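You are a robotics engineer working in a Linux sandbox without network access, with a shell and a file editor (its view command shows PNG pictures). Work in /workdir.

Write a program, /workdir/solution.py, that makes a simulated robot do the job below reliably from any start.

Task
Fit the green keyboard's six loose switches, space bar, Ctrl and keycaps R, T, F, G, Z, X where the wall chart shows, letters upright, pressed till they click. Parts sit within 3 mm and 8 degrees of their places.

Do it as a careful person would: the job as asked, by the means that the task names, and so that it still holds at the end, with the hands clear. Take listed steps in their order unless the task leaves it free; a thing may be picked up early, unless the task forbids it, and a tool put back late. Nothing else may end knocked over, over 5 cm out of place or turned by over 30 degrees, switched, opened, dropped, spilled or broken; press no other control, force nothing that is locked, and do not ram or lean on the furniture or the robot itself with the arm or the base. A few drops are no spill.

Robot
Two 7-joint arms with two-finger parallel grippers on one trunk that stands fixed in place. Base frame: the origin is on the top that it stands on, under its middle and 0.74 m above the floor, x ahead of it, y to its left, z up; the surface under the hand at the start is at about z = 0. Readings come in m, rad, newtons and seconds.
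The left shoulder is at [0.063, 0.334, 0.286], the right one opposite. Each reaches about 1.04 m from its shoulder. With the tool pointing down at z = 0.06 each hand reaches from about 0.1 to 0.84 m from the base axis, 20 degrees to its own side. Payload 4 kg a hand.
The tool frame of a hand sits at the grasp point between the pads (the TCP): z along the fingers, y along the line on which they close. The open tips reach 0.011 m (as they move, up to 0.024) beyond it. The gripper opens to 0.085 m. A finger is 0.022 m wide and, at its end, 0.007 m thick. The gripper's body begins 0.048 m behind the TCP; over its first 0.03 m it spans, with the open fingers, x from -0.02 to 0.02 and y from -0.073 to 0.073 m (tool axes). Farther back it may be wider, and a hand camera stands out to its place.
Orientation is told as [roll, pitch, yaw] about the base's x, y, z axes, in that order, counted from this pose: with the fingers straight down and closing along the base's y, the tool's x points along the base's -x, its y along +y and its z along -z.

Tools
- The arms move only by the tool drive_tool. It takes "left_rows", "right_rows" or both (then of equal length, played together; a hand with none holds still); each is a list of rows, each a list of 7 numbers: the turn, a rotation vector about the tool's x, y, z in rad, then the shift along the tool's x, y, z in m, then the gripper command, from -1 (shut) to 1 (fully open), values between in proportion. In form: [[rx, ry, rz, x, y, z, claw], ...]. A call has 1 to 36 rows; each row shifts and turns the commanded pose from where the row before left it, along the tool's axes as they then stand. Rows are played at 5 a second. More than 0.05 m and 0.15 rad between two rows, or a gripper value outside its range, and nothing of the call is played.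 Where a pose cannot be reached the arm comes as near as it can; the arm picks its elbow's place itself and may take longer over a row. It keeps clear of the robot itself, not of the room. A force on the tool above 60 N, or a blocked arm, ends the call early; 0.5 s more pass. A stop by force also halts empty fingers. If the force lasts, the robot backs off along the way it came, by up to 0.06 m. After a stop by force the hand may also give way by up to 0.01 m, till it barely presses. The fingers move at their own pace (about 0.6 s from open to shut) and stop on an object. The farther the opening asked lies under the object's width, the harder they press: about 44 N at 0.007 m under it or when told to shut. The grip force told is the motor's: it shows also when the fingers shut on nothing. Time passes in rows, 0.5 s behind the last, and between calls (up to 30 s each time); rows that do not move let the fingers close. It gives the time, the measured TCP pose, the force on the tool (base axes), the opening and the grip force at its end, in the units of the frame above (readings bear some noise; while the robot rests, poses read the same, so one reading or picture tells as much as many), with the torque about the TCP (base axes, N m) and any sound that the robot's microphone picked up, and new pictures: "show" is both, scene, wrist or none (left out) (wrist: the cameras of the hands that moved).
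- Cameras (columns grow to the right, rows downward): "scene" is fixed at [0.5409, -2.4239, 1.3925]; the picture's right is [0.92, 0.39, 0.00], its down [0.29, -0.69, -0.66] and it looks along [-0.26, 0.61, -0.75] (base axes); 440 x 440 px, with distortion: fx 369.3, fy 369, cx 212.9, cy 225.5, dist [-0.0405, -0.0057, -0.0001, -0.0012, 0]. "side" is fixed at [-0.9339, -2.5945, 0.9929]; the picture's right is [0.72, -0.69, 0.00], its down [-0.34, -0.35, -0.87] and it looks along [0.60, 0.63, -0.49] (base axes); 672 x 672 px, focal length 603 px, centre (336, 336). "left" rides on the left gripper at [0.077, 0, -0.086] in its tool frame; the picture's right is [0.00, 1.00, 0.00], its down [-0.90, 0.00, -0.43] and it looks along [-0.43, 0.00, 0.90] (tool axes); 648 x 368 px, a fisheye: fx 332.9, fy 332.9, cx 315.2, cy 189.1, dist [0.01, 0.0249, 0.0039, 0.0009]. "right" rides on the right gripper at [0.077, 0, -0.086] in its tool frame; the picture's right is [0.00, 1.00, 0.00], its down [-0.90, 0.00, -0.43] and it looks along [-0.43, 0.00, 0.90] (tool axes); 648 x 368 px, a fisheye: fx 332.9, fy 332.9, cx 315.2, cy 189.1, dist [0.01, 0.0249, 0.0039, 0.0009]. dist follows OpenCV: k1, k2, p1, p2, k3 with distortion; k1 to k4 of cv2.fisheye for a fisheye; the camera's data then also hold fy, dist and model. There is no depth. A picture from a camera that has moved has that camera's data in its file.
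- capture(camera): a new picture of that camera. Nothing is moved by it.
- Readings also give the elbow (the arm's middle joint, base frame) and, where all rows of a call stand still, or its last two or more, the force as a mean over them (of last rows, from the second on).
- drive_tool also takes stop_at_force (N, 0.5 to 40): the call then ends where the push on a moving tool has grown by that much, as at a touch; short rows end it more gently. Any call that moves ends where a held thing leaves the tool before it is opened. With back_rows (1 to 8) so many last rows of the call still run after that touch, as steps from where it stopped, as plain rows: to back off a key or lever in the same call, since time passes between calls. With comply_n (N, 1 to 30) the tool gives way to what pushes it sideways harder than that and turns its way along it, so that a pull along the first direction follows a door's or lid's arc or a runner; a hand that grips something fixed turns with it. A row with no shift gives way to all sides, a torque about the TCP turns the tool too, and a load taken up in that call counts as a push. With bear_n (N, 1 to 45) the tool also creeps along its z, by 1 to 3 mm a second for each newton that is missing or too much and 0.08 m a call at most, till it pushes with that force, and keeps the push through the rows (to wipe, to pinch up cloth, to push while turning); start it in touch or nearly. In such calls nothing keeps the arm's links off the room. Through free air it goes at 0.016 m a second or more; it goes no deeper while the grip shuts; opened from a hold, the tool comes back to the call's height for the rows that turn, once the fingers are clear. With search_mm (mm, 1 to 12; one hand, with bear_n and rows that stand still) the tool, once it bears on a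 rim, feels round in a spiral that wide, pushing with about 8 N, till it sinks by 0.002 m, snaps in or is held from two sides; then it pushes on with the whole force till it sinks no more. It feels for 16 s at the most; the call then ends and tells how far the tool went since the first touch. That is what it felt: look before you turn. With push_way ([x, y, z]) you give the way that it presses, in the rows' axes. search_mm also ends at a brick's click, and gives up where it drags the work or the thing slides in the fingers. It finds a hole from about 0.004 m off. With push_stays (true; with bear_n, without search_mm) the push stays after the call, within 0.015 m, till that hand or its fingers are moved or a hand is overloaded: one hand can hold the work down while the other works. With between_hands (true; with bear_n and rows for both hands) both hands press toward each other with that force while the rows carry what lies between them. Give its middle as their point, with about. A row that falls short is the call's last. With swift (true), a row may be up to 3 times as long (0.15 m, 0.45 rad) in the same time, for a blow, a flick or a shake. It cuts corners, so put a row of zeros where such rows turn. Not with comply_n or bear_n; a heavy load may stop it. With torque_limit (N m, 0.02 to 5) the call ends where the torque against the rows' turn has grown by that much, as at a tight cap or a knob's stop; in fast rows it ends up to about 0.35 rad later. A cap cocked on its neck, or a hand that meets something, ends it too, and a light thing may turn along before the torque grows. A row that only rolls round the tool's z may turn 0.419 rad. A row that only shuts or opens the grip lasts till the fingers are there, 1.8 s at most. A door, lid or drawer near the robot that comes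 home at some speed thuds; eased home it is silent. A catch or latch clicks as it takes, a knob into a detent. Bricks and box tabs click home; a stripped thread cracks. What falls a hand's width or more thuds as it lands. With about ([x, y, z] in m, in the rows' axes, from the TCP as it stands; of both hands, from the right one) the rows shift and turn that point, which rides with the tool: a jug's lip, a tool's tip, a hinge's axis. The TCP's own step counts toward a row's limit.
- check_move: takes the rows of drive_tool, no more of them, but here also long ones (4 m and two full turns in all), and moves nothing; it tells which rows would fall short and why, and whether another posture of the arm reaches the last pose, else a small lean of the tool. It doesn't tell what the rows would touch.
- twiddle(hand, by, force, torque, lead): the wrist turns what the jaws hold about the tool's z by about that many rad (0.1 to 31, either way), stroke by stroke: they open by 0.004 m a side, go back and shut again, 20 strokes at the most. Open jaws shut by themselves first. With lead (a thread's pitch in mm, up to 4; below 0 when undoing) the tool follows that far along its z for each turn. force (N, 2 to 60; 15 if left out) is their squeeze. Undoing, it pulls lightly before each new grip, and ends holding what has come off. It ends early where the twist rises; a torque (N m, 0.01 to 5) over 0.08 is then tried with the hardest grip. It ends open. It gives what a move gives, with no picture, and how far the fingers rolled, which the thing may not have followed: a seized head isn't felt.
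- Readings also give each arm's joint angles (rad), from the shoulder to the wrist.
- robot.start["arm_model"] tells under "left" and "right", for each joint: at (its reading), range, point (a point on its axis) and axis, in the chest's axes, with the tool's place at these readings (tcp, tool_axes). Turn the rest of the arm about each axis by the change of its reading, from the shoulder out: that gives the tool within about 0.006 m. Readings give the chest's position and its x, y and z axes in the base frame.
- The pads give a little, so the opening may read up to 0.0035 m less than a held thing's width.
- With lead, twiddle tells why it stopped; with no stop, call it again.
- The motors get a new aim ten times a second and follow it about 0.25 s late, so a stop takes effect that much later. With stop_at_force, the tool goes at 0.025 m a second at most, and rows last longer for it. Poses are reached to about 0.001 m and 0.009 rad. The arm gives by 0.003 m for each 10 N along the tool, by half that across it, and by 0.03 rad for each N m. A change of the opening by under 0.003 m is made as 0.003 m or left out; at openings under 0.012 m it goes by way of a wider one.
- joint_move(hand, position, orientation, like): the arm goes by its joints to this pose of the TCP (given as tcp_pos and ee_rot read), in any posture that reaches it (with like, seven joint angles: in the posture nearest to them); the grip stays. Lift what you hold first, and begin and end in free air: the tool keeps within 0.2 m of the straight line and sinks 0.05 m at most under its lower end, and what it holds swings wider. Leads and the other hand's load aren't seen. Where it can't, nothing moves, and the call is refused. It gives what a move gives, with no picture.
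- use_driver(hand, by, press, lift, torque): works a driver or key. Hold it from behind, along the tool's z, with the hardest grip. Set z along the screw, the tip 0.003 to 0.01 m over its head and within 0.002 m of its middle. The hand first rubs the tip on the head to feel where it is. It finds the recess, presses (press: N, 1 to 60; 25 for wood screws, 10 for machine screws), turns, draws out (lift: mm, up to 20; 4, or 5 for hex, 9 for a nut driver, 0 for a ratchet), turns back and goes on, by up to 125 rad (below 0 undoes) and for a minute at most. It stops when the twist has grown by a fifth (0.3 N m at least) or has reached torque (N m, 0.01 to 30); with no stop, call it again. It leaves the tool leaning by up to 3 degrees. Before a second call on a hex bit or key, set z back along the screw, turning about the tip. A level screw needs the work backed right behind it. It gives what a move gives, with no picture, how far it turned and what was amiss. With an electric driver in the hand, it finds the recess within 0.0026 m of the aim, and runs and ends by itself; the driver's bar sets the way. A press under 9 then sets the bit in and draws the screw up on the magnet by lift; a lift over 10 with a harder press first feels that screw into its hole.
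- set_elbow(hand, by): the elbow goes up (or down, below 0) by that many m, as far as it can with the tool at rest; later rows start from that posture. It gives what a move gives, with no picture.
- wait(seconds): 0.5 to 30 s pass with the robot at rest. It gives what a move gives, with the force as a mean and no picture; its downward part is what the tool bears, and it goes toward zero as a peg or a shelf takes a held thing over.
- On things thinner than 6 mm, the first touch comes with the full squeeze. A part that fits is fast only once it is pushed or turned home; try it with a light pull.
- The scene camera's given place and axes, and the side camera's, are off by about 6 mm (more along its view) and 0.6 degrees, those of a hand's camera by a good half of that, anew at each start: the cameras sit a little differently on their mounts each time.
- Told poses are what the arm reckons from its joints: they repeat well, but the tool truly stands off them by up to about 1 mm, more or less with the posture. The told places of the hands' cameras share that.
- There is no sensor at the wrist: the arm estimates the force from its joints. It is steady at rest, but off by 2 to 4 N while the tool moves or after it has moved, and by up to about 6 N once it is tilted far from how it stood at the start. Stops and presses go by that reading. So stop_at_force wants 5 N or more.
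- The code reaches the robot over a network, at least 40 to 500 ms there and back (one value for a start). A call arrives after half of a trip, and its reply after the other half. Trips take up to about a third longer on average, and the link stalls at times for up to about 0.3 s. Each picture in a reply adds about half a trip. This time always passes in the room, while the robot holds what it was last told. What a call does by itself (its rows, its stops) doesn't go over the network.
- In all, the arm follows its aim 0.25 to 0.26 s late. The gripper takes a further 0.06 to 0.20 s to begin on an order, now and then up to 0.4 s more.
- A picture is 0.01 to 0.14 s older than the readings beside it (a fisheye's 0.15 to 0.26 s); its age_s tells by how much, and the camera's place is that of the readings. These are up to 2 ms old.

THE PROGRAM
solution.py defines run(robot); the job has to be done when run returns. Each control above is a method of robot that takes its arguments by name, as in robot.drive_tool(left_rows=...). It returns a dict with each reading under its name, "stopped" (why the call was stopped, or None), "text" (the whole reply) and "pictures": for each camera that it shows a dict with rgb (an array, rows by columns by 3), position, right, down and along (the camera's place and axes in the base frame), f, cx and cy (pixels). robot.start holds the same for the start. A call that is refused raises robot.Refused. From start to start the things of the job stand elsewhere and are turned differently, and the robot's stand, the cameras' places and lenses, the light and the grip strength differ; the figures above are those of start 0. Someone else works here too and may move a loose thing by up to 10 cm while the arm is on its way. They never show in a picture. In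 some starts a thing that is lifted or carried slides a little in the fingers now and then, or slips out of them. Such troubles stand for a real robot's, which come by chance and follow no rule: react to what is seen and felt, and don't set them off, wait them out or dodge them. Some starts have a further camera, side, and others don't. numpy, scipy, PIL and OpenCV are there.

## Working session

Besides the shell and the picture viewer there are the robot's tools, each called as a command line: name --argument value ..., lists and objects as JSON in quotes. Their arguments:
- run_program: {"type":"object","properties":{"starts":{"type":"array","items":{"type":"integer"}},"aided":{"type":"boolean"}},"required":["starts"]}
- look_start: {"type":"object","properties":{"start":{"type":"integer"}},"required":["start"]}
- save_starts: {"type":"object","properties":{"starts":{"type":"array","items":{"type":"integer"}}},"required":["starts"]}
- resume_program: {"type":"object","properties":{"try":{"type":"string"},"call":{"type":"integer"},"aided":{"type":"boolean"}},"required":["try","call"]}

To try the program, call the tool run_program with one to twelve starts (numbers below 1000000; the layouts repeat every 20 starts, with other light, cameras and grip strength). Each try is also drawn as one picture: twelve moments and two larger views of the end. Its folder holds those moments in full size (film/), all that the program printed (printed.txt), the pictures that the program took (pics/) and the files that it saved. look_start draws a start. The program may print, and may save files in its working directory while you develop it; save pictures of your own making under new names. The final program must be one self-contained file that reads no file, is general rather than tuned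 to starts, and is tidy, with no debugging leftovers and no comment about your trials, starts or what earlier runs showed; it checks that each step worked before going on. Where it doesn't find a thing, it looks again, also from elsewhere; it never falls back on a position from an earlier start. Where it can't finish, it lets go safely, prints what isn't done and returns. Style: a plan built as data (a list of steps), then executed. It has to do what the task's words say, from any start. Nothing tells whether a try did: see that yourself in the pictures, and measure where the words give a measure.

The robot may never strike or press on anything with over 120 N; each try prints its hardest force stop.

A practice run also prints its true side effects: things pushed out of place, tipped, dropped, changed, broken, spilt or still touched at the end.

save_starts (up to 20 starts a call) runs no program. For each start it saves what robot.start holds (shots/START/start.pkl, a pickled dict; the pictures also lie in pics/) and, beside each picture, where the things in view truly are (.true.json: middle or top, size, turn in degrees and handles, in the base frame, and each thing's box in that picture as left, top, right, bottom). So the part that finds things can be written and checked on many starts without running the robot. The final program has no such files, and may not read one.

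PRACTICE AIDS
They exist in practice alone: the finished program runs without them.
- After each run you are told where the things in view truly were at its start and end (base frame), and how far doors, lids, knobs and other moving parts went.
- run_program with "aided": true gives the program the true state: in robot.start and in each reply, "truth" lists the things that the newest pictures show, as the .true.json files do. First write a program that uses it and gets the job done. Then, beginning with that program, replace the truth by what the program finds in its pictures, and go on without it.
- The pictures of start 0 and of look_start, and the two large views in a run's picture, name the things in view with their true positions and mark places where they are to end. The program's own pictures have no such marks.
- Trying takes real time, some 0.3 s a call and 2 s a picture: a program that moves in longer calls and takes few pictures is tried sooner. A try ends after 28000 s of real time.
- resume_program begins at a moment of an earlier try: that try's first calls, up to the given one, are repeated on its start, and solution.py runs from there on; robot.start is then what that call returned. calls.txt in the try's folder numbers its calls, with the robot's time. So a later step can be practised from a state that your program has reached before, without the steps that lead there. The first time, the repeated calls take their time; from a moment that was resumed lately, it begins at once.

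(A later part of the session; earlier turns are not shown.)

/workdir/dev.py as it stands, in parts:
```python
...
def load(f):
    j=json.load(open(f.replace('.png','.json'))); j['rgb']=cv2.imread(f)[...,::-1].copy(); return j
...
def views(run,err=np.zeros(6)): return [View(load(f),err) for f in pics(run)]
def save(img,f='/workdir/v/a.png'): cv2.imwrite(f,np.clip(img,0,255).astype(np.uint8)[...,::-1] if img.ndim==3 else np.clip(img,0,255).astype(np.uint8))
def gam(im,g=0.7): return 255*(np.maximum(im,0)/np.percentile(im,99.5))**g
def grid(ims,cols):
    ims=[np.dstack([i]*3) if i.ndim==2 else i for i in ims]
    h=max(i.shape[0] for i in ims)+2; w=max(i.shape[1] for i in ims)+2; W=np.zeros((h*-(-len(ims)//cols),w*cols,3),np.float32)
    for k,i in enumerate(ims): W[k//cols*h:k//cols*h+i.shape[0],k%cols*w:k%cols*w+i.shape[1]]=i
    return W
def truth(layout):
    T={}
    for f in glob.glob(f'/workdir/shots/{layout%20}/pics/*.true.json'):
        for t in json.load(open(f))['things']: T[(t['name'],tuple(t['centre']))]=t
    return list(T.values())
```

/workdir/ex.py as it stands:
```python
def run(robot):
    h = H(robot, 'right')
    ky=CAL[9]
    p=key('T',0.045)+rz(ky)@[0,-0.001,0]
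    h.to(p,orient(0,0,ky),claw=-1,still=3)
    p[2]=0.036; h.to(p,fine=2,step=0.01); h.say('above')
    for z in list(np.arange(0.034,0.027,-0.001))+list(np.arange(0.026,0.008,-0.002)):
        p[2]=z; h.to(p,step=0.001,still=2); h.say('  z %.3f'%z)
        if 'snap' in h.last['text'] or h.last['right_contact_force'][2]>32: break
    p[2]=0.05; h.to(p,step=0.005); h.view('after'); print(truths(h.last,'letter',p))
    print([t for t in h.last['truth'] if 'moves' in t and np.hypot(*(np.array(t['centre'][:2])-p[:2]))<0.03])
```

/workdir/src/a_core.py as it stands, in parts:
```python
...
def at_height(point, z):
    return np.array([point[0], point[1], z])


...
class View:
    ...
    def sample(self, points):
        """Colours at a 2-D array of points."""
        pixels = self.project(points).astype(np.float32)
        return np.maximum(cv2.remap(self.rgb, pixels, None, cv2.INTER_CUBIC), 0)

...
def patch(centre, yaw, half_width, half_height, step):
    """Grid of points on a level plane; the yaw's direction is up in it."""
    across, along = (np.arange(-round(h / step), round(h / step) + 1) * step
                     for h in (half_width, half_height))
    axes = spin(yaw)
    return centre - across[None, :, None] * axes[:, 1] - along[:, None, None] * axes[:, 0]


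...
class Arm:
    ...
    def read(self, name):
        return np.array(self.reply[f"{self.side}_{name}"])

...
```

```bash
cd /workdir; cat src/c_parts.py
```

```text
# ---------------------------------------------------------------- loose parts

def arc(x, y, rx, ry, start, end):
    angles = np.radians(np.linspace(start, end, 16))
    return list(zip(x + rx * np.cos(angles), y + ry * np.sin(angles)))


# Strokes of the legends in mm from the middle of a keycap's top: to the right, upward.
LEGENDS = {
    "R": [[(-2.3, -2.1), (-2.3, 4.1), *arc(0.6, 2.55, 1.6, 1.55, 90, -90), (-2.3, 1.0)],
          [(0.3, 1.0), (2.3, -2.1)]],
    "T": [[(-2.9, 4.4), (2.7, 4.4)], [(-0.1, 4.4), (-0.1, -2.3)]],
    "F": [[(-2.0, -2.2), (-2.0, 4.3), (2.3, 4.3)], [(-2.0, 0.9), (2.1, 0.9)]],
    "G": [[*arc(-0.5, 1.15, 2.5, 2.6, 35, 325), (1.9, 0.9), (-0.2, 0.9)]],
    "Z": [[(-2.6, 4.3), (2.1, 4.3), (-2.7, -2.0), (2.3, -2.0)]],
    "X": [[(-2.3, 4.4), (2.3, -2.0)], [(2.1, 4.4), (-2.5, -2.0)]],
    "Ctrl": [arc(-3.5, 0.1, 1.9, 2.2, 40, 320), [(0.0, 2.0), (0.0, -2.1), (0.9, -2.1)],
             [(-0.7, 1.0), (0.9, 1.0)], [(2.2, -2.2), (2.2, 1.0), (3.6, 1.0)], [(5.0, 2.7), (5.0, -2.2)]],
}
LETTERS = "RTFGZX"
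COLOURS = ("red", "brown")
TRAY_FLOOR = 4 * MM
LETTER_SCORE = 0.82


@dataclass(frozen=True)
class Shape:
    """A part's body: half sizes (away from the typist, along the row) at its top and its foot."""
    top: tuple
    foot: tuple
    depth: float                             # from top to foot
    height: float                            # from top to what it stands on


SWITCH = Shape((HOUSING_HALF, HOUSING_HALF), (HOUSING_HALF, HOUSING_HALF), 4.2 * MM, 10.8 * MM)
KEYCAP = Shape((6.4 * MM, 6.4 * MM), (8.15 * MM, 8.15 * MM), 9.6 * MM, 9.6 * MM)
SHAPES = {**dict.fromkeys(COLOURS, SWITCH), **dict.fromkeys(LETTERS, KEYCAP),
          "Ctrl": Shape((6.4 * MM, 8.8 * MM), (8.15 * MM, 10.55 * MM), 9.6 * MM, 9.6 * MM),
          "Space": Shape((6.4 * MM, 56.4 * MM), (8.15 * MM, 58.15 * MM), 9.6 * MM, 9.6 * MM)}


@dataclass
class Part:
    """A part as seen: the middle of its top, and the way that its legend's top points."""
    kind: str
    top: np.ndarray
    yaw: float
    score: float = 1.0


def is_sure(part):
    return part.score >= {"Ctrl": 0.66, "Space": 0.5, "red": 0.5, "brown": 0.5}.get(part.kind, LETTER_SCORE)


def blueness(rgb):
    return np.log(rgb[..., 2] + 6) - np.log(rgb[..., 0] + 6)


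def greenness(rgb):
    return -redness(rgb)


def paleness(rgb):
    return np.sqrt(0.5 * rgb[..., 1] + rgb[..., 2] + 4)


def unit_rows(rows):
    rows = rows - rows.mean(-1, keepdims=True)
    return rows / (np.linalg.norm(rows, axis=-1, keepdims=True) + 1e-9)


class Face:
    """The pattern on a part's top, to be matched at any place and turn."""

    STEP = 0.4 * MM
    YAWS = np.radians(np.arange(-180, 180, 6))

    def __init__(self, kind):
        size = 201                           # the drawing has ten pixels to the mm
        drawing = np.zeros((size, size), np.float32)
        if kind in LEGENDS:
            for stroke in LEGENDS[kind]:
                cv2.polylines(drawing, [np.int32(np.rint(np.array(stroke) * [10, -10])) + 100], False, 1, 11)
            drawing *= 1 if kind == "Ctrl" else -1
            self.radius = 6.8 * MM if kind == "Ctrl" else 6 * MM
        else:
            drawing[36:165, 36:165] = 1
            cv2.circle(drawing, (100, 100), 20, 0.4, -1)
            self.radius = 9 * MM
        drawing = cv2.GaussianBlur(drawing, (0, 0), 4)
        grid = patch(np.zeros(3), 0, self.radius, self.radius, self.STEP)
        self.disc = np.linalg.norm(grid, axis=-1) <= self.radius
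        self.points = grid[self.disc]

        def look(yaw):
            own = self.points @ spin(yaw)
            return ndimage.map_coordinates(drawing, 100 - own[:, :2].T / (0.1 * MM), order=1)

        self.upright = unit_rows(look(0))
        self.turned = unit_rows(np.array([look(yaw) for yaw in self.YAWS])).astype(np.float32)

    def search(self, view, point, reach, around=0.0, within=np.pi):
        """Best match near a point: (score, middle, yaw)."""
        grid = patch(point, 0, self.radius + reach, self.radius + reach, self.STEP)
        windows = np.lib.stride_tricks.sliding_window_view(paleness(view.sample(grid)), self.disc.shape)
        allowed = np.abs(wrap(self.YAWS - around)) <= within
        scores = unit_rows(windows[:, :, self.disc]) @ self.turned[allowed].T
        row, column, turn = np.unravel_index(scores.argmax(), scores.shape)
        half = len(self.disc) // 2
        return float(scores.max()), grid[row + half, column + half], self.YAWS[allowed][turn]

    def polish(self, view, point, yaw):
        def misfit(x):
            points = point + [x[0] * MM, x[1] * MM, 0] + self.points @ spin(yaw + 0.2 * x[2]).T
            return unit_rows(paleness(view.sample(points[None]))[0].astype(float)) - self.upright

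        def slopes(x):
            return np.column_stack([(misfit(x + d) - misfit(x - d)) / 0.3 for d in 0.15 * np.eye(3)])

        fit = least_squares(misfit, np.zeros(3), slopes, bounds=(-1, 1), max_nfev=8)
        return 1 - fit.cost, point + [fit.x[0] * MM, fit.x[1] * MM, 0], yaw + 0.2 * fit.x[2]


FACES = {kind: Face(kind) for kind in (*LEGENDS, "switch")}


def stem_tint(view, top):
    """How much redder the mark on a pale top is than the top, and how much darker in red."""
    around = np.median(view.sample(patch(top, 0, 5 * MM, 5 * MM, 0.5 * MM)), axis=(0, 1))
    mark = view.sample(patch(top + 2.5 * MM * UP, 0, 2.4 * MM, 2.4 * MM, 0.3 * MM)).reshape(-1, 3)
    change = np.log(mark + 4) - np.log(around + 4)
    tint = change[:, 0] - change[:, 1]
    reddest = tint >= np.percentile(tint, 80)
    return float(tint[reddest].mean()), float(-change[reddest, 0].mean())


def identify(view, point, faces, reach=3 * MM, around=0.0, within=np.pi):
    """The part whose top matches best near a point."""
    found = {face: FACES[face].search(view, point, reach, around, within) for face in faces}
    kind = max(found, key=lambda face: found[face][0])
    score, top, yaw = FACES[kind].polish(view, *found[kind][1:])
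    if kind == "switch":
        tint, darkening = stem_tint(view, top)
        kind = "red" if tint - darkening > 0.35 else "brown"
        score *= tint > 0.25 and -0.4 < darkening / tint < 2.6
    return Part(kind, top, float(yaw), float(score))


def fit_outline(view, part, feature, reaches, sides=(0, 1, 2, 3)):
    """Fit a part's pose to its silhouette; its score becomes the share of edge that agrees."""
    shape = SHAPES[part.kind]
    upper, outward = outline(*shape.top, 9)
    lower = outline(*shape.foot, 9)[0] - shape.depth * UP
    chosen = np.isin(np.arange(len(upper)) // 9, sides)
    top, yaw, score = part.top, part.yaw, 0.0
    for reach in reaches:
        eye = (view.place - top) @ spin(yaw)
        out = [((ring - eye) * outward).sum(1) / (eye[2] - ring[:, 2]) for ring in (upper, lower)]
        ring = np.where((out[0] > out[1])[:, None], upper, lower)
        points, normals = ring @ spin(yaw).T + top, outward @ spin(yaw).T
        offsets, rise = find_edges(view, points, -normals, reach, feature)
        good = chosen & (rise > 0.15 * rise[chosen].max())
        if good.sum() < 6:
            return Part(part.kind, top, yaw, 0.0)
        (dx, dy, turn, _), misfit = rigid_step(ring[good], outward[good], -offsets[good], 0.2 * MM)
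        top, yaw = top + spin(yaw) @ [dx, dy, 0], yaw + turn
        score = np.sum(np.abs(misfit) < 0.6 * MM) / chosen.sum()
    return Part(part.kind, top, yaw, float(score))


def table_patch(view, z, step):
    """What a view shows of a level plane around it: points, colours, where seen."""
    height = view.place[2] - z
    middle = at_height(view.place + 0.4 * height * view.axes[:, 2], z)
    points = patch(middle, 0, 1.1 * height, 1.1 * height, step)
    return (points, *mosaic([view], points, 1.2))


def table_tints(views):
    """The table's colour, as the medians of blueness and greenness."""
    rgb = np.concatenate([view.rgb[view.free > 0] for view in views])
    return float(np.median(blueness(rgb))), float(np.median(greenness(rgb)))


def spot_small_parts(view, z, wanted, tints):
    """Switches and letter keycaps (pale tops with a dark mark) at the wanted points of a plane."""
    step = 0.7 * MM
    points, rgb, seen = table_patch(view, z, step)
    light = np.log(0.5 * rgb[..., 1] + rgb[..., 2] + 10)
    ring = np.hypot(*np.mgrid[-8:9, -8:9]) * step
    ring = ((ring > 4.2 * MM) & (ring < 5.6 * MM)).astype(np.float32)
    ring /= ring.sum()
    mark = cv2.filter2D(light, -1, ring) - cv2.GaussianBlur(light, (0, 0), 2 * MM / step)
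    pale = cv2.filter2D(blueness(rgb), -1, ring) - tints[0]
    inside = cv2.erode(seen.astype(np.uint8), np.ones((17, 17), np.uint8)) > 0
    peaks = inside & (mark == ndimage.maximum_filter(mark, 11)) & (mark > 0.17) & (pale > 0.2) & (pale < 0.9)
    parts = []
    for point in filter(wanted, points[peaks]):
        part = identify(view, point, LETTERS, 2.4 * MM)
        if part.score < LETTER_SCORE:
            part = identify(view, point, ["switch"])
        if is_sure(part):
            parts.append(part)
    return parts


def spot_green_parts(view, z, keyboard, tints):
    """The space bar and the Ctrl keycap, by their colour and size."""
    step = 0.7 * MM
    points, rgb, seen = table_patch(view, z - 3 * MM, step)
    green = cv2.GaussianBlur(greenness(rgb), (0, 0), 1.5) > tints[1] + 0.3
    green &= seen & np.any(np.abs(keyboard.to_own(points)[..., :2]) > RIM_OUTER + 4 * MM, -1)
    green = cv2.morphologyEx(green.astype(np.uint8), cv2.MORPH_CLOSE, np.ones((5, 5), np.uint8))
    green = cv2.morphologyEx(green, cv2.MORPH_OPEN, np.ones((5, 5), np.uint8))
    parts = []
    for contour in cv2.findContours(green, cv2.RETR_EXTERNAL, cv2.CHAIN_APPROX_NONE)[0]:
        (x, y), size, angle = cv2.minAreaRect(np.float32(points[contour[:, 0, 1], contour[:, 0, 0], :2] / MM))
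        yaw = np.radians(angle) + (np.pi / 2 if size[0] > size[1] else 0)
        top, width, length = np.array([x * MM, y * MM, z]), min(size), max(size)
        if 11 < width < 28 and 104 < length < 130:
            parts.append(fit_outline(view, Part("Space", top, yaw), greenness, (4 * MM, 2 * MM, 1.5 * MM)))
        elif 11 < width < 28 and 16 < length < 32:
            parts.append(identify(view, top, ["Ctrl"], 4 * MM))
    return [part for part in parts if is_sure(part)]
```

```bash
cd /workdir; cat src/exlib.py; echo ------; cat src/ex.py; echo -----; cat dev.py; echo ----; cat mos.py; echo
```

```text
def mm(x,d=1): return np.round(np.array(x)*1e3,d)
def setup(robot):
    L=Arm(robot,'left'); A=Arm(robot,'right'); L.set_jaws(0); A.set_jaws(0)
    L.play(L.rows(np.array([0.3,L.tip[1],0.33]))+L.rows(np.array([0.2,0.6,0.33]),1.0+0.4*L.read('joint angles')[6]))
    S=[A.look(A.rows(np.array([*p,0.16]),0,0)) for p in [(0.41,-0.2),(0.25,-0.2),(0.25,0.17),(0.41,0.17)]]
    k=Keyboard(); sc,k.centre,k.yaw=k.match(S,np.array([0.3,0.05,0]),0.25,np.arange(-0.5,0.5,0.06))
    v=A.look(A.rows(k.to_base(np.array([0.03,0,0.13])),k.yaw))
    sc2,k.centre,k.yaw=k.match([v],k.centre,0.05,k.yaw+np.arange(-5,6)*0.02)
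    mid=k.to_base(np.array([0,-0.09,0])); V=[]
    for (dx,dy,z),yaw,pitch in [((0.04,0.03,0.09),0,0),((0,0,0.035),0.5,0),((0,0,0.035),0,0.3),((0.02,0,0.035),0,-0.3),((0,0,0.035),-0.8,0),((0,0,0.035),-2.0,0),((0,0,0.035),-3.0,0)]:
        V.append(A.look(A.rows(mid+spin(k.yaw)@[dx,dy,z],k.yaw+yaw,pitch)))
    A.mount_error=calibrate(V,k); tints=table_tints(S); parts=[]
    for v in S:
        v.correct(A.mount_error)
        parts+=spot_small_parts(v,0.014,lambda p:not k.covers(p),tints)+spot_green_parts(v,0.0096,k,tints)
    A.play(A.travel(at_height(mid,0.06),0))
    return A,k,tints,parts
def nadir(A,p,yaw=0): return A.look(A.travel(at_height(p+spin(yaw)@[0.055,0,0],0.05),yaw))
def touch(A,p):
    A.move(p+[0,0,0.0025],step=0.01,rest=0); A.move(p-[0,0,0.0025],step=0.002); return A.tip[2]
def pick(A,k,tints,part,depth,yaw=None,pre=None,squeeze=0.004,side=0):
    sw=part.kind in COLOURS; faces=['switch'] if sw else [part.kind]; sh=SHAPES[part.kind]
    p=at_height(part.top,TRAY_FLOOR+sh.height)
    A.set_jaws(0.009); v=nadir(A,p); q=identify(v,p,faces,0.004,0,0.8)
    yaw=q.yaw if yaw is None else q.yaw+yaw
    w=A.look(A.travel(q.top+[0,0,0.03],yaw)); r=identify(w,q.top,faces,0.003,q.yaw,0.2)
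    d1=(q.top-v.place)/(q.top-v.place)[2]; d2=(r.top-w.place)/(r.top-w.place)[2]; dz=((r.top-q.top)@(d1-d2))/((d1-d2)@(d1-d2))
    z=touch(A,q.top+spin(yaw)@[side,0,0]); top=q.top+d1*(z-q.top[2]); g=top+spin(yaw)@[side,0,0]
    A.move(g+[0,0,0.003],rest=0); width=2*sh.foot[1]; A.jaws(pre or width+0.0045)
    A.settle(g+[0,0,0.0015]); A.move(g-[0,0,depth],step=0.001); 
    for i in range(2):
        e=top[2]-depth-A.tip[2]
        if abs(e)>0.0002: A.trim[2]=np.clip(A.trim[2]+e,-0.001,0.001); A.move(g-[0,0,depth])
    t0=A.tip; f0=A.read('contact_force')[2]
    A.jaws(width+0.001,2); A.jaws(width-squeeze,3); t1=A.tip
    print('pick',q.kind,round(q.score,2),round(r.score,2),'ztri',mm(q.top[2]+dz),'z',mm(z),'off',mm(spin(yaw).T@(t0-top)),f0,mm(spin(yaw).T@(t1-top)),'w',mm(A.opening),A.read('grip_force'))
    return A.axes.T@(top-t1)
def in_hand(v,kind,own):
    p=v.tip+v.tool_axes@own; yaw=np.arctan2(-v.tool_axes[0,1],v.tool_axes[1,1])
    if kind in COLOURS: return fit_outline(v,Part(kind,p,yaw),paleness,(0.002,0.001,0.001))
    return identify(v,p,[kind],0.003)
------
def run(robot):
    A,k,tints,parts=setup(robot)
    for name in LETTERS:
      try:
        part=max([p for p in parts if p.kind==name],key=lambda p:p.score)
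        own=pick(A,k,tints,part,0.003 if name in 'TZ' else 0.0016,squeeze=0.002)
        v=A.look(A.travel(k.key(name,0.036),k.yaw)); ok=k.refine(v,k.stem_offsets); h=in_hand(v,name,own); o1=v.tool_axes.T@(h.top-v.tip)
        print(name,ok,'own',mm(own,2),mm(o1,2),round(h.score,2),round(h.yaw-k.yaw,3))
        c=at_height(k.key(name)-(h.top-v.tip),k.centre[2]+CAP_TOP+0.0006)
        A.settle(c+[0,0,0.002]); A.move(c,step=0.001); e=mm(A.tip-c); f=A.read('contact_force')[2]
        A.jaws(0.021); v=A.look(A.rows(c+[0,0,0.025],step=0.005)); k.refine(v,k.stem_offsets); q=identify(v,k.key(name,CAP_TOP+0.0006),[name])
        print('   set',e,f,'->',mm(k.to_own(q.top)-KEYS[name]),round(np.degrees(q.yaw-k.yaw),1),round(q.score,2))
        A.set_jaws(0); p=k.key(name,CAP_TOP+0.003)+spin(k.yaw)@([-0.002,0,0] if name in 'FGZ' else [0.002,0,0] if name in 'RT' else [0,-0.002,0]); A.move(p+[0,0,0.01],k.yaw-(np.pi/2 if name=='X' else 0)); A.settle(p); A.heard=''; out=[]
        for z in (0.0,-0.004,-0.008,-0.010,-0.012,-0.014):
            A.move(at_height(p,k.centre[2]+CAP_TOP+z),step=0.002); out.append((mm(A.tip[2]-k.centre[2]),A.read('contact_force')[2]))
            if 'snap' in A.heard: break
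        k.caps.add(name); v=A.look(A.rows(p,step=0.004)+A.rows(c+[0,0,0.025],k.yaw)); k0=k.key(name); k.refine(v,k.stem_offsets); q=identify(v,k.key(name,CAP_TOP),[name])
        print('   press',A.heard,np.array(out).tolist(),mm(k.to_own(q.top)-KEYS[name]),round(np.degrees(q.yaw-k.yaw),1),'kb',mm(k.key(name)-k0))
      except Trouble as e: print(name,e)
-----
import sys,glob,json,cv2,numpy as np,importlib
np.set_printoptions(precision=2,suppress=True,linewidth=160)
for f in sorted(glob.glob('/workdir/src/[a-h]_*.py')): exec(compile(open(f).read(),f,'exec'))
def load(f):
    j=json.load(open(f.replace('.png','.json'))); j['rgb']=cv2.imread(f)[...,::-1].copy(); return j
def pics(run): return [f for f in sorted(glob.glob(f'/workdir/runs/{run}/pics/*_right.png')) if '000_' not in f]
def views(run,err=np.zeros(6)): return [View(load(f),err) for f in pics(run)]
def save(img,f='/workdir/v/a.png'): cv2.imwrite(f,np.clip(img,0,255).astype(np.uint8)[...,::-1] if img.ndim==3 else np.clip(img,0,255).astype(np.uint8))
def gam(im,g=0.7): return 255*(np.maximum(im,0)/np.percentile(im,99.5))**g
def grid(ims,cols):
    ims=[np.dstack([i]*3) if i.ndim==2 else i for i in ims]
    h=max(i.shape[0] for i in ims)+2; w=max(i.shape[1] for i in ims)+2; W=np.zeros((h*-(-len(ims)//cols),w*cols,3),np.float32)
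    for k,i in enumerate(ims): W[k//cols*h:k//cols*h+i.shape[0],k%cols*w:k%cols*w+i.shape[1]]=i
    return W
def truth(layout):
    T={}
    for f in glob.glob(f'/workdir/shots/{layout%20}/pics/*.true.json'):
        for t in json.load(open(f))['things']: T[(t['name'],tuple(t['centre']))]=t
    return list(T.values())
----
import sys
from PIL import Image, ImageDraw
def mos(files,out,cols=2,scale=1.5,rot=False,crop=None):
    ims=[Image.open(f).convert('RGB') for f in files]
    if crop: ims=[im.crop(crop) for im in ims]
    if rot: ims=[im.rotate(180) for im in ims]
    ims=[im.resize((int(im.width*scale),int(im.height*scale)),Image.BICUBIC) for im in ims]
    w,h=max(i.width for i in ims),max(i.height for i in ims)
    W=Image.new('RGB',(w*cols,h*((len(ims)+cols-1)//cols)))
    for i,im in enumerate(ims):
        ImageDraw.Draw(im).text((3,3),'/'.join(files[i].split('/')[-3::2]),fill=(0,255,255))
        W.paste(im,((i%cols)*w,(i//cols)*h))
    W.save(out)
if __name__=='__main__':
    mos(sys.argv[4:],sys.argv[1],int(sys.argv[2]),float(sys.argv[3]))
```

```bash
cd /workdir; ls runs/020_start44/pics | head -80; ls runs/020_start44; sed -n 1,12p runs/020_start44/calls.txt; cat runs/020_start44/printed.txt; python3 -c "
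import json
for t in json.load(open('shots/4/pics/000_scene.true.json'))['things']: print(t)
" | cut -c1-250
```

```text
000_left.json
000_left.png
000_right.json
000_right.png
000_scene.json
000_scene.png
000_side.json
000_side.png
003_right.json
003_right.png
004_right.json
004_right.png
005_right.json
005_right.png
007_right.json
007_right.png
008_right.json
008_right.png
009_right.json
009_right.png
011_right.json
011_right.png
012_right.json
012_right.png
013_right.json
013_right.png
015_right.json
015_right.png
016_right.json
016_right.png
018_right.json
018_right.png
021_right.json
021_right.png
022_right.json
022_right.png
038_right.json
038_right.png
048_right.json
048_right.png
064_right.json
064_right.png
065_right.json
065_right.png
066_right.json
066_right.png
084_right.json
084_right.png
094_right.json
094_right.png
103_right.json
103_right.png
104_right.json
104_right.png
106_right.json
106_right.png
123_right.json
123_right.png
132_right.json
132_right.png
147_right.json
147_right.png
148_right.json
148_right.png
149_right.json
149_right.png
163_right.json
163_right.png
172_right.json
172_right.png
187_right.json
187_right.png
188_right.json
188_right.png
189_right.json
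189_right.png
205_right.json
205_right.png
214_right.json
214_right.png
calls.txt
film
film.png
pics
printed.txt
solution.py
1 5.5 s drive_tool
2 7.5 s drive_tool
3 9.3 s drive_tool
4 12.3 s drive_tool
5 14.1 s drive_tool
6 17.3 s drive_tool
7 18.9 s drive_tool
8 20.8 s drive_tool
9 22.8 s drive_tool
10 24.9 s drive_tool
11 27.4 s drive_tool
12 30.4 s drive_tool
pick R 0.94 0.92 ztri 13.8 z 13.3 off [ 0.7  0.1 -1.4] 1.6 [ 0.8  0.1 -0.1] w 14.0 0.1
R True own [ 0.76 -0.1  -0.1 ] [ 4.29 -0.86 -0.11] 0.46 -3.043
   set [ 0.1 -0.1  0. ] 0.6 -> [ 1.5 -0.1 19.6] -9.2 0.5
   press heard: pop [[18.6, 2.0], [14.8, 2.2], [10.6, 2.0], [8.9, 2.4], [7.2, 2.9], [6.6, 6.1]] [ 1.9 -2.1 19. ] 50.5 kb [-0.2  0.1  0. ]
pick T 0.97 0.94 ztri 13.1 z 13.5 off [ 0.6 -0.3 -3.8] 0.9 [ 0.6 -0.3 -3.8] w 16.0 18.2
T True own [ 0.53  0.32 -3.8 ] [ 0.9   0.04 -3.81] 0.94 -0.0
   set [ 0.3  0.  -0.3] 0.7 -> [-0.4  0.1 19.6] 0.4 0.94
   press heard: snap [[18.9, 1.3], [17.4, 7.0], [17.1, 13.2], [16.0, 15.2]] [-0.3  0.1 19. ] 0.3 kb [ 0.2 -0.2  0. ]
pick F 0.96 0.94 ztri 13.0 z 13.3 off [ 0.9  0.6 -1.2] 4.4 [ 1.6  0.4 -0.4] w 14.3 1.1
F True own [ 1.62 -0.44 -0.41] [ 4.07 -1.58 -0.42] 0.49 -2.887
   set [ 0.2  0.4 -0.5] 1.9 -> [ 0.4 -2.  19.6] -44.4 0.53
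   press heard: pop [[18.4, 1.1], [14.5, 1.2], [10.4, 1.6], [8.2, 1.7], [6.5, 2.2], [6.5, 5.4]] [ 0.7 -2.  19. ] -45.3 kb [-0.4  0.2  0. ]
pick G 0.93 0.94 ztri 13.5 z 13.2 off [ 0.2 -0.7 -1.5] 2.7 [ 0.6 -0.  -0.1] w 14.0 0.8
G True own [ 0.63  0.   -0.1 ] [-2.95 -4.   -0.09] 0.37 -2.068
   set [ 0.3 -0.6 -1.3] -0.2 -> [ 0.6 -2.8 19.6] -110.6 0.48
   press  [[17.4, 0.5], [13.7, 0.8], [10.0, 0.5], [7.9, 1.0], [6.7, 3.3], [6.5, 7.1]] [ 1.  -3.5 19. ] -115.0 kb [-0.2 -0.   0. ]
pick Z 0.97 0.96 ztri 13.3 z 13.4 off [ 0.4 -0.4 -4.4] 1.2 [ 0.4 -0.4 -4.4] w 16.0 17.1
Z True own [ 0.43  0.44 -4.4 ] [ 0.48 -0.18 -4.4 ] 0.94 -0.001
   set [-0.1  0.1 -0.7] 1.5 -> [-0.3  0.2 19.6] -0.4 0.96
   press heard: snap [[17.7, 1.4], [17.1, 6.6], [16.8, 13.6], [16.0, 16.2]] [-0.3 -0.1 19. ] -0.1 kb [-0.2  0.1  0. ]
pick X 0.96 0.97 ztri 14.6 z 13.2 off [ 0.1  0.6 -1.4] 4.5 [ 0.5  1.2 -0.5] w 14.3 1.0
X True own [ 0.51 -1.21 -0.51] [ 0.15 -0.9  -0.51] 0.53 -0.595
   set [-0.4  0.5 -1.4] 0.9 -> [ 2.6 -0.6 19.6] 128.5 0.53
   press  [[17.2, 0.7], [13.5, 0.7], [9.9, 1.1], [8.2, 1.8], [7.0, 4.9], [6.7, 7.1]] [ 2.6  1.7 19. ] -116.2 kb [-0.  -0.1  0. ]
{'name': 'red key switch', 'centre': [0.382, 0.013, 0.01], 'size': [0.016, 0.016, 0.011], 'yaw': -120.0, 'tilt': 0, 'foot_top_z': [0.004, 0.015]}
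{'name': 'red key switch', 'centre': [0.384, -0.021, 0.01], 'size': [0.016, 0.016, 0.011], 'yaw': -99.0, 'tilt': 0, 'foot_top_z': [0.004, 0.015]}
{'name': 'red key switch', 'centre': [0.388, -0.053, 0.01], 'size': [0.016, 0.016, 0.011], 'yaw': -88.0, 'tilt': 0, 'foot_top_z': [0.004, 0.015]}
{'name': 'red key switch', 'centre': [0.414, 0.015, 0.01], 'size': [0.016, 0.016, 0.011], 'yaw': -71.0, 'tilt': 0, 'foot_top_z': [0.004, 0.015]}
{'name': 'brown key switch', 'centre': [0.417, -0.015, 0.01], 'size': [0.016, 0.016, 0.011], 'yaw': -74.0, 'tilt': 0, 'foot_top_z': [0.004, 0.015]}
{'name': 'brown key switch', 'centre': [0.42, -0.051, 0.01], 'size': [0.016, 0.016, 0.011], 'yaw': -76.0, 'tilt': 0, 'foot_top_z': [0.004, 0.015]}
{'name': 'letter keycap', 'centre': [0.382, 0.167, 0.009], 'size': [0.016, 0.016, 0.01], 'yaw': -67.0, 'tilt': 0, 'foot_top_z': [0.004, 0.014]}
{'name': 'letter keycap', 'centre': [0.382, 0.131, 0.009], 'size': [0.016, 0.016, 0.01], 'yaw': -93.0, 'tilt': 0, 'foot_top_z': [0.004, 0.014]}
{'name': 'letter keycap', 'centre': [0.383, 0.099, 0.009], 'size': [0.016, 0.016, 0.01], 'yaw': -72.0, 'tilt': 0, 'foot_top_z': [0.004, 0.014]}
{'name': 'letter keycap', 'centre': [0.417, 0.168, 0.009], 'size': [0.016, 0.016, 0.01], 'yaw': -87.0, 'tilt': 0, 'foot_top_z': [0.004, 0.014]}
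{'name': 'letter keycap', 'centre': [0.419, 0.133, 0.009], 'size': [0.016, 0.016, 0.01], 'yaw': -71.0, 'tilt': 0, 'foot_top_z': [0.004, 0.014]}
{'name': 'letter keycap', 'centre': [0.418, 0.097, 0.009], 'size': [0.016, 0.016, 0.01], 'yaw': -78.0, 'tilt': 0, 'foot_top_z': [0.004, 0.014]}
{'name': 'space bar', 'centre': [0.381, -0.203, 0.005], 'size': [0.116, 0.022, 0.01], 'yaw': 90.0, 'tilt': 0, 'foot_top_z': [0.0, 0.01], 'box': [145, 280, 160, 305]}
{'name': 'control keycap', 'centre': [0.279, -0.306, 0.005], 'size': [0.022, 0.017, 0.01], 'yaw': 53.0, 'tilt': 0, 'foot_top_z': [0.0, 0.01]}
{'name': 'kettle lid', 'centre': [0.611, 0.355, 0.215], 'handles': [[0.61, 0.371, 0.238]], 'moves': 'turns', 'axis': [1.0, 0.0, 0.0], 'pivot': [0.61, 0.296, 0.215], 'now': -0.0, 'shut_open': [0.0, 82.0]}
{'name': 'kettle switch', 'centre': [0.513, 0.303, 0.038], 'handles': [[0.509, 0.3, 0.042]], 'moves': 'turns', 'axis': [0.5, -0.87, 0.0], 'pivot': [0.547, 0.322, 0.038], 'now': 0.0, 'shut_open': [0.0, 14.0], 'box': [48, 380, 61, 387]}
```

```bash
cd /workdir; cat > /tmp/t.py <<'E'
exec(open('/workdir/dev.py').read())
ims=[]
for s in (41,44,47,51,55,58):
    V=views(f'014_start{s}')
    ims.append(gam(V[15].rgb))
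save(grid(ims,2))
E
python3 /tmp/t.py
```

```text
(no output)
```

View /workdir/v/a.png

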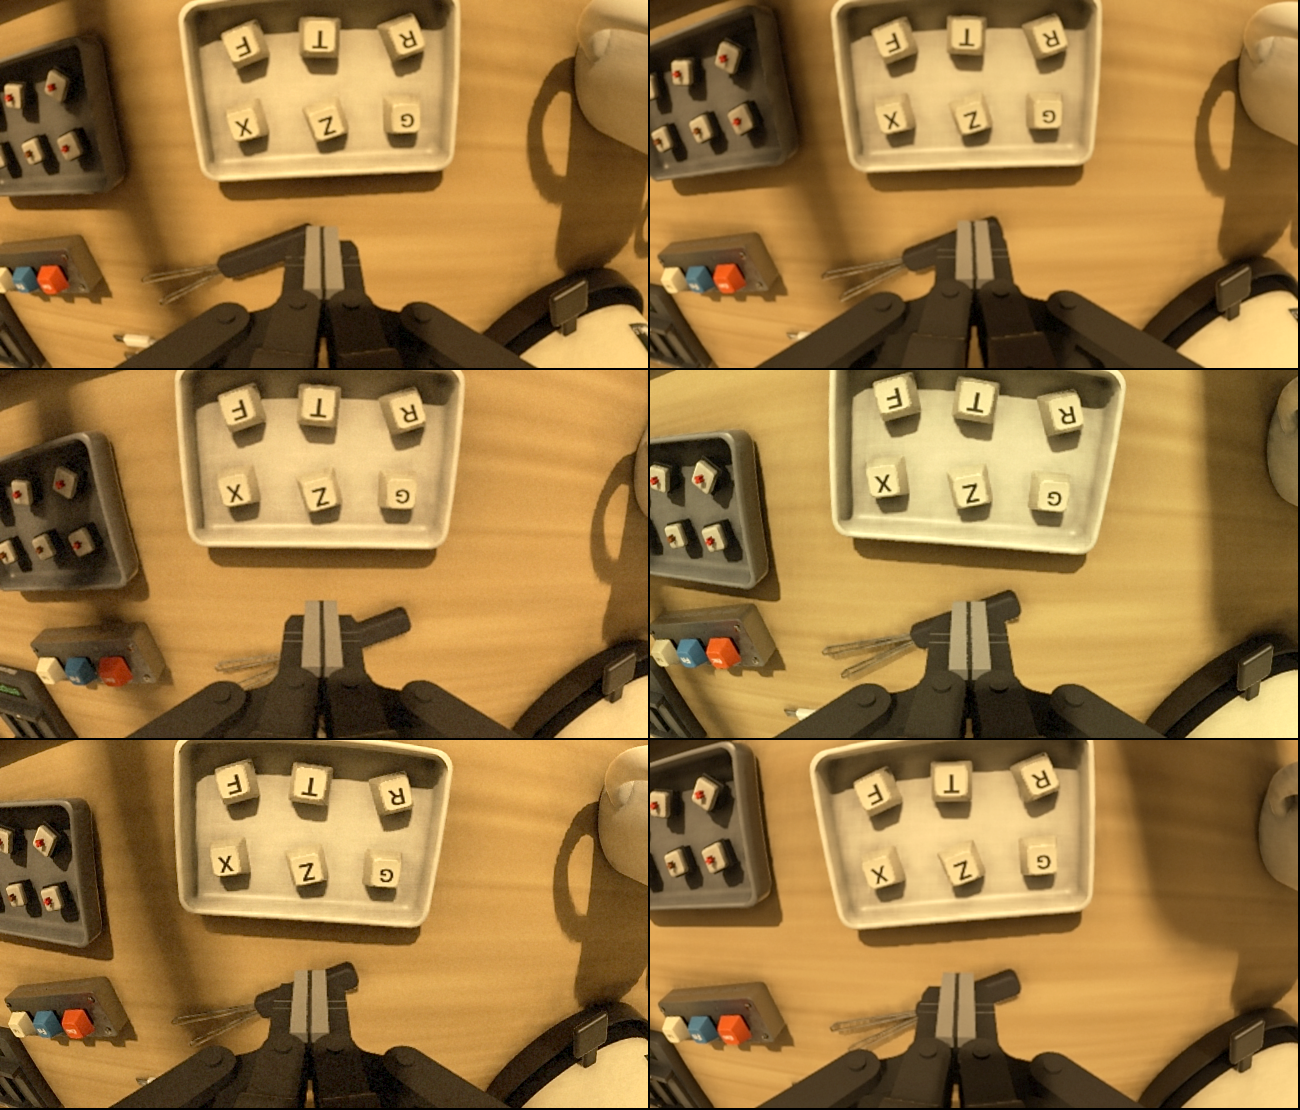

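```bash
cd /workdir; cat > /tmp/t.py <<'E'
exec(open('/workdir/dev.py').read())
print(sorted({t['name'] for l in range(20) for t in truth(l)}))
ims=[]
for s in (41,44,47,51):
    err=np.load(f'runs/014_start{s}/cal.npy'); V=views(f'014_start{s}',err[:6])
    T=truth(s)
    for name,i in (('switch',13),('letter keycap',15)):
        c=np.mean([t['centre'] for t in T if name in t['name'] and 'kettle' not in t['name'] and t['centre'][2]<0.012],0)
        ims.append(gam(V[i].sample(patch(at_height(c,0.018),0,0.075,0.06,0.00035)),0.6))
save(grid(ims,3))
E
python3 /tmp/t.py
```

```text
['brown key switch', 'control keycap', 'kettle', 'kettle lid', 'kettle switch', 'keycap', 'letter keycap', 'lid', 'mug', 'rechargeable battery', 'red key switch', 'space bar']
```

View /workdir/v/a.png

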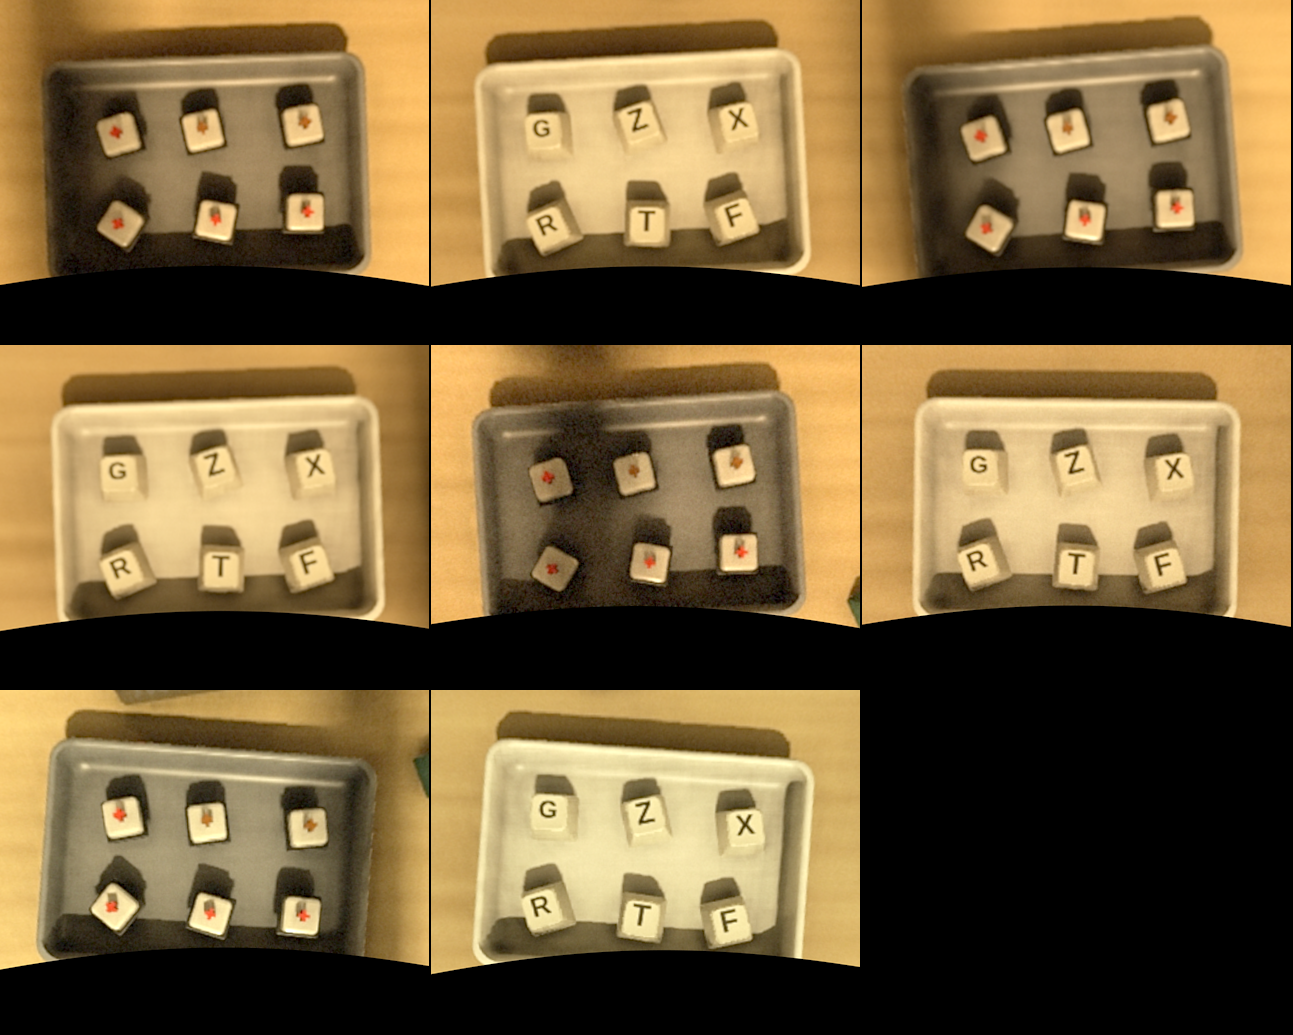

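```bash
cd /workdir; cat > /tmp/t.py <<'E'
exec(open('/workdir/dev.py').read())
ims=[]
for s in (41,44,47,51,55,58):
    V=views(f'014_start{s}')
    ims.append(gam(V[0].rgb)[::-1,::-1])
print(V[0].place,V[0].axes)
save(grid(ims,2))
E
python3 /tmp/t.py; ls start0/pics
```

```text
[0.32 0.06 0.33] [[ 0.   -0.27  0.96]
 [ 1.   -0.   -0.  ]
 [ 0.    0.96  0.27]]
000_left.json
000_left.png
000_right.json
000_right.png
000_scene.json
000_scene.png
000_side.json
000_side.png
```

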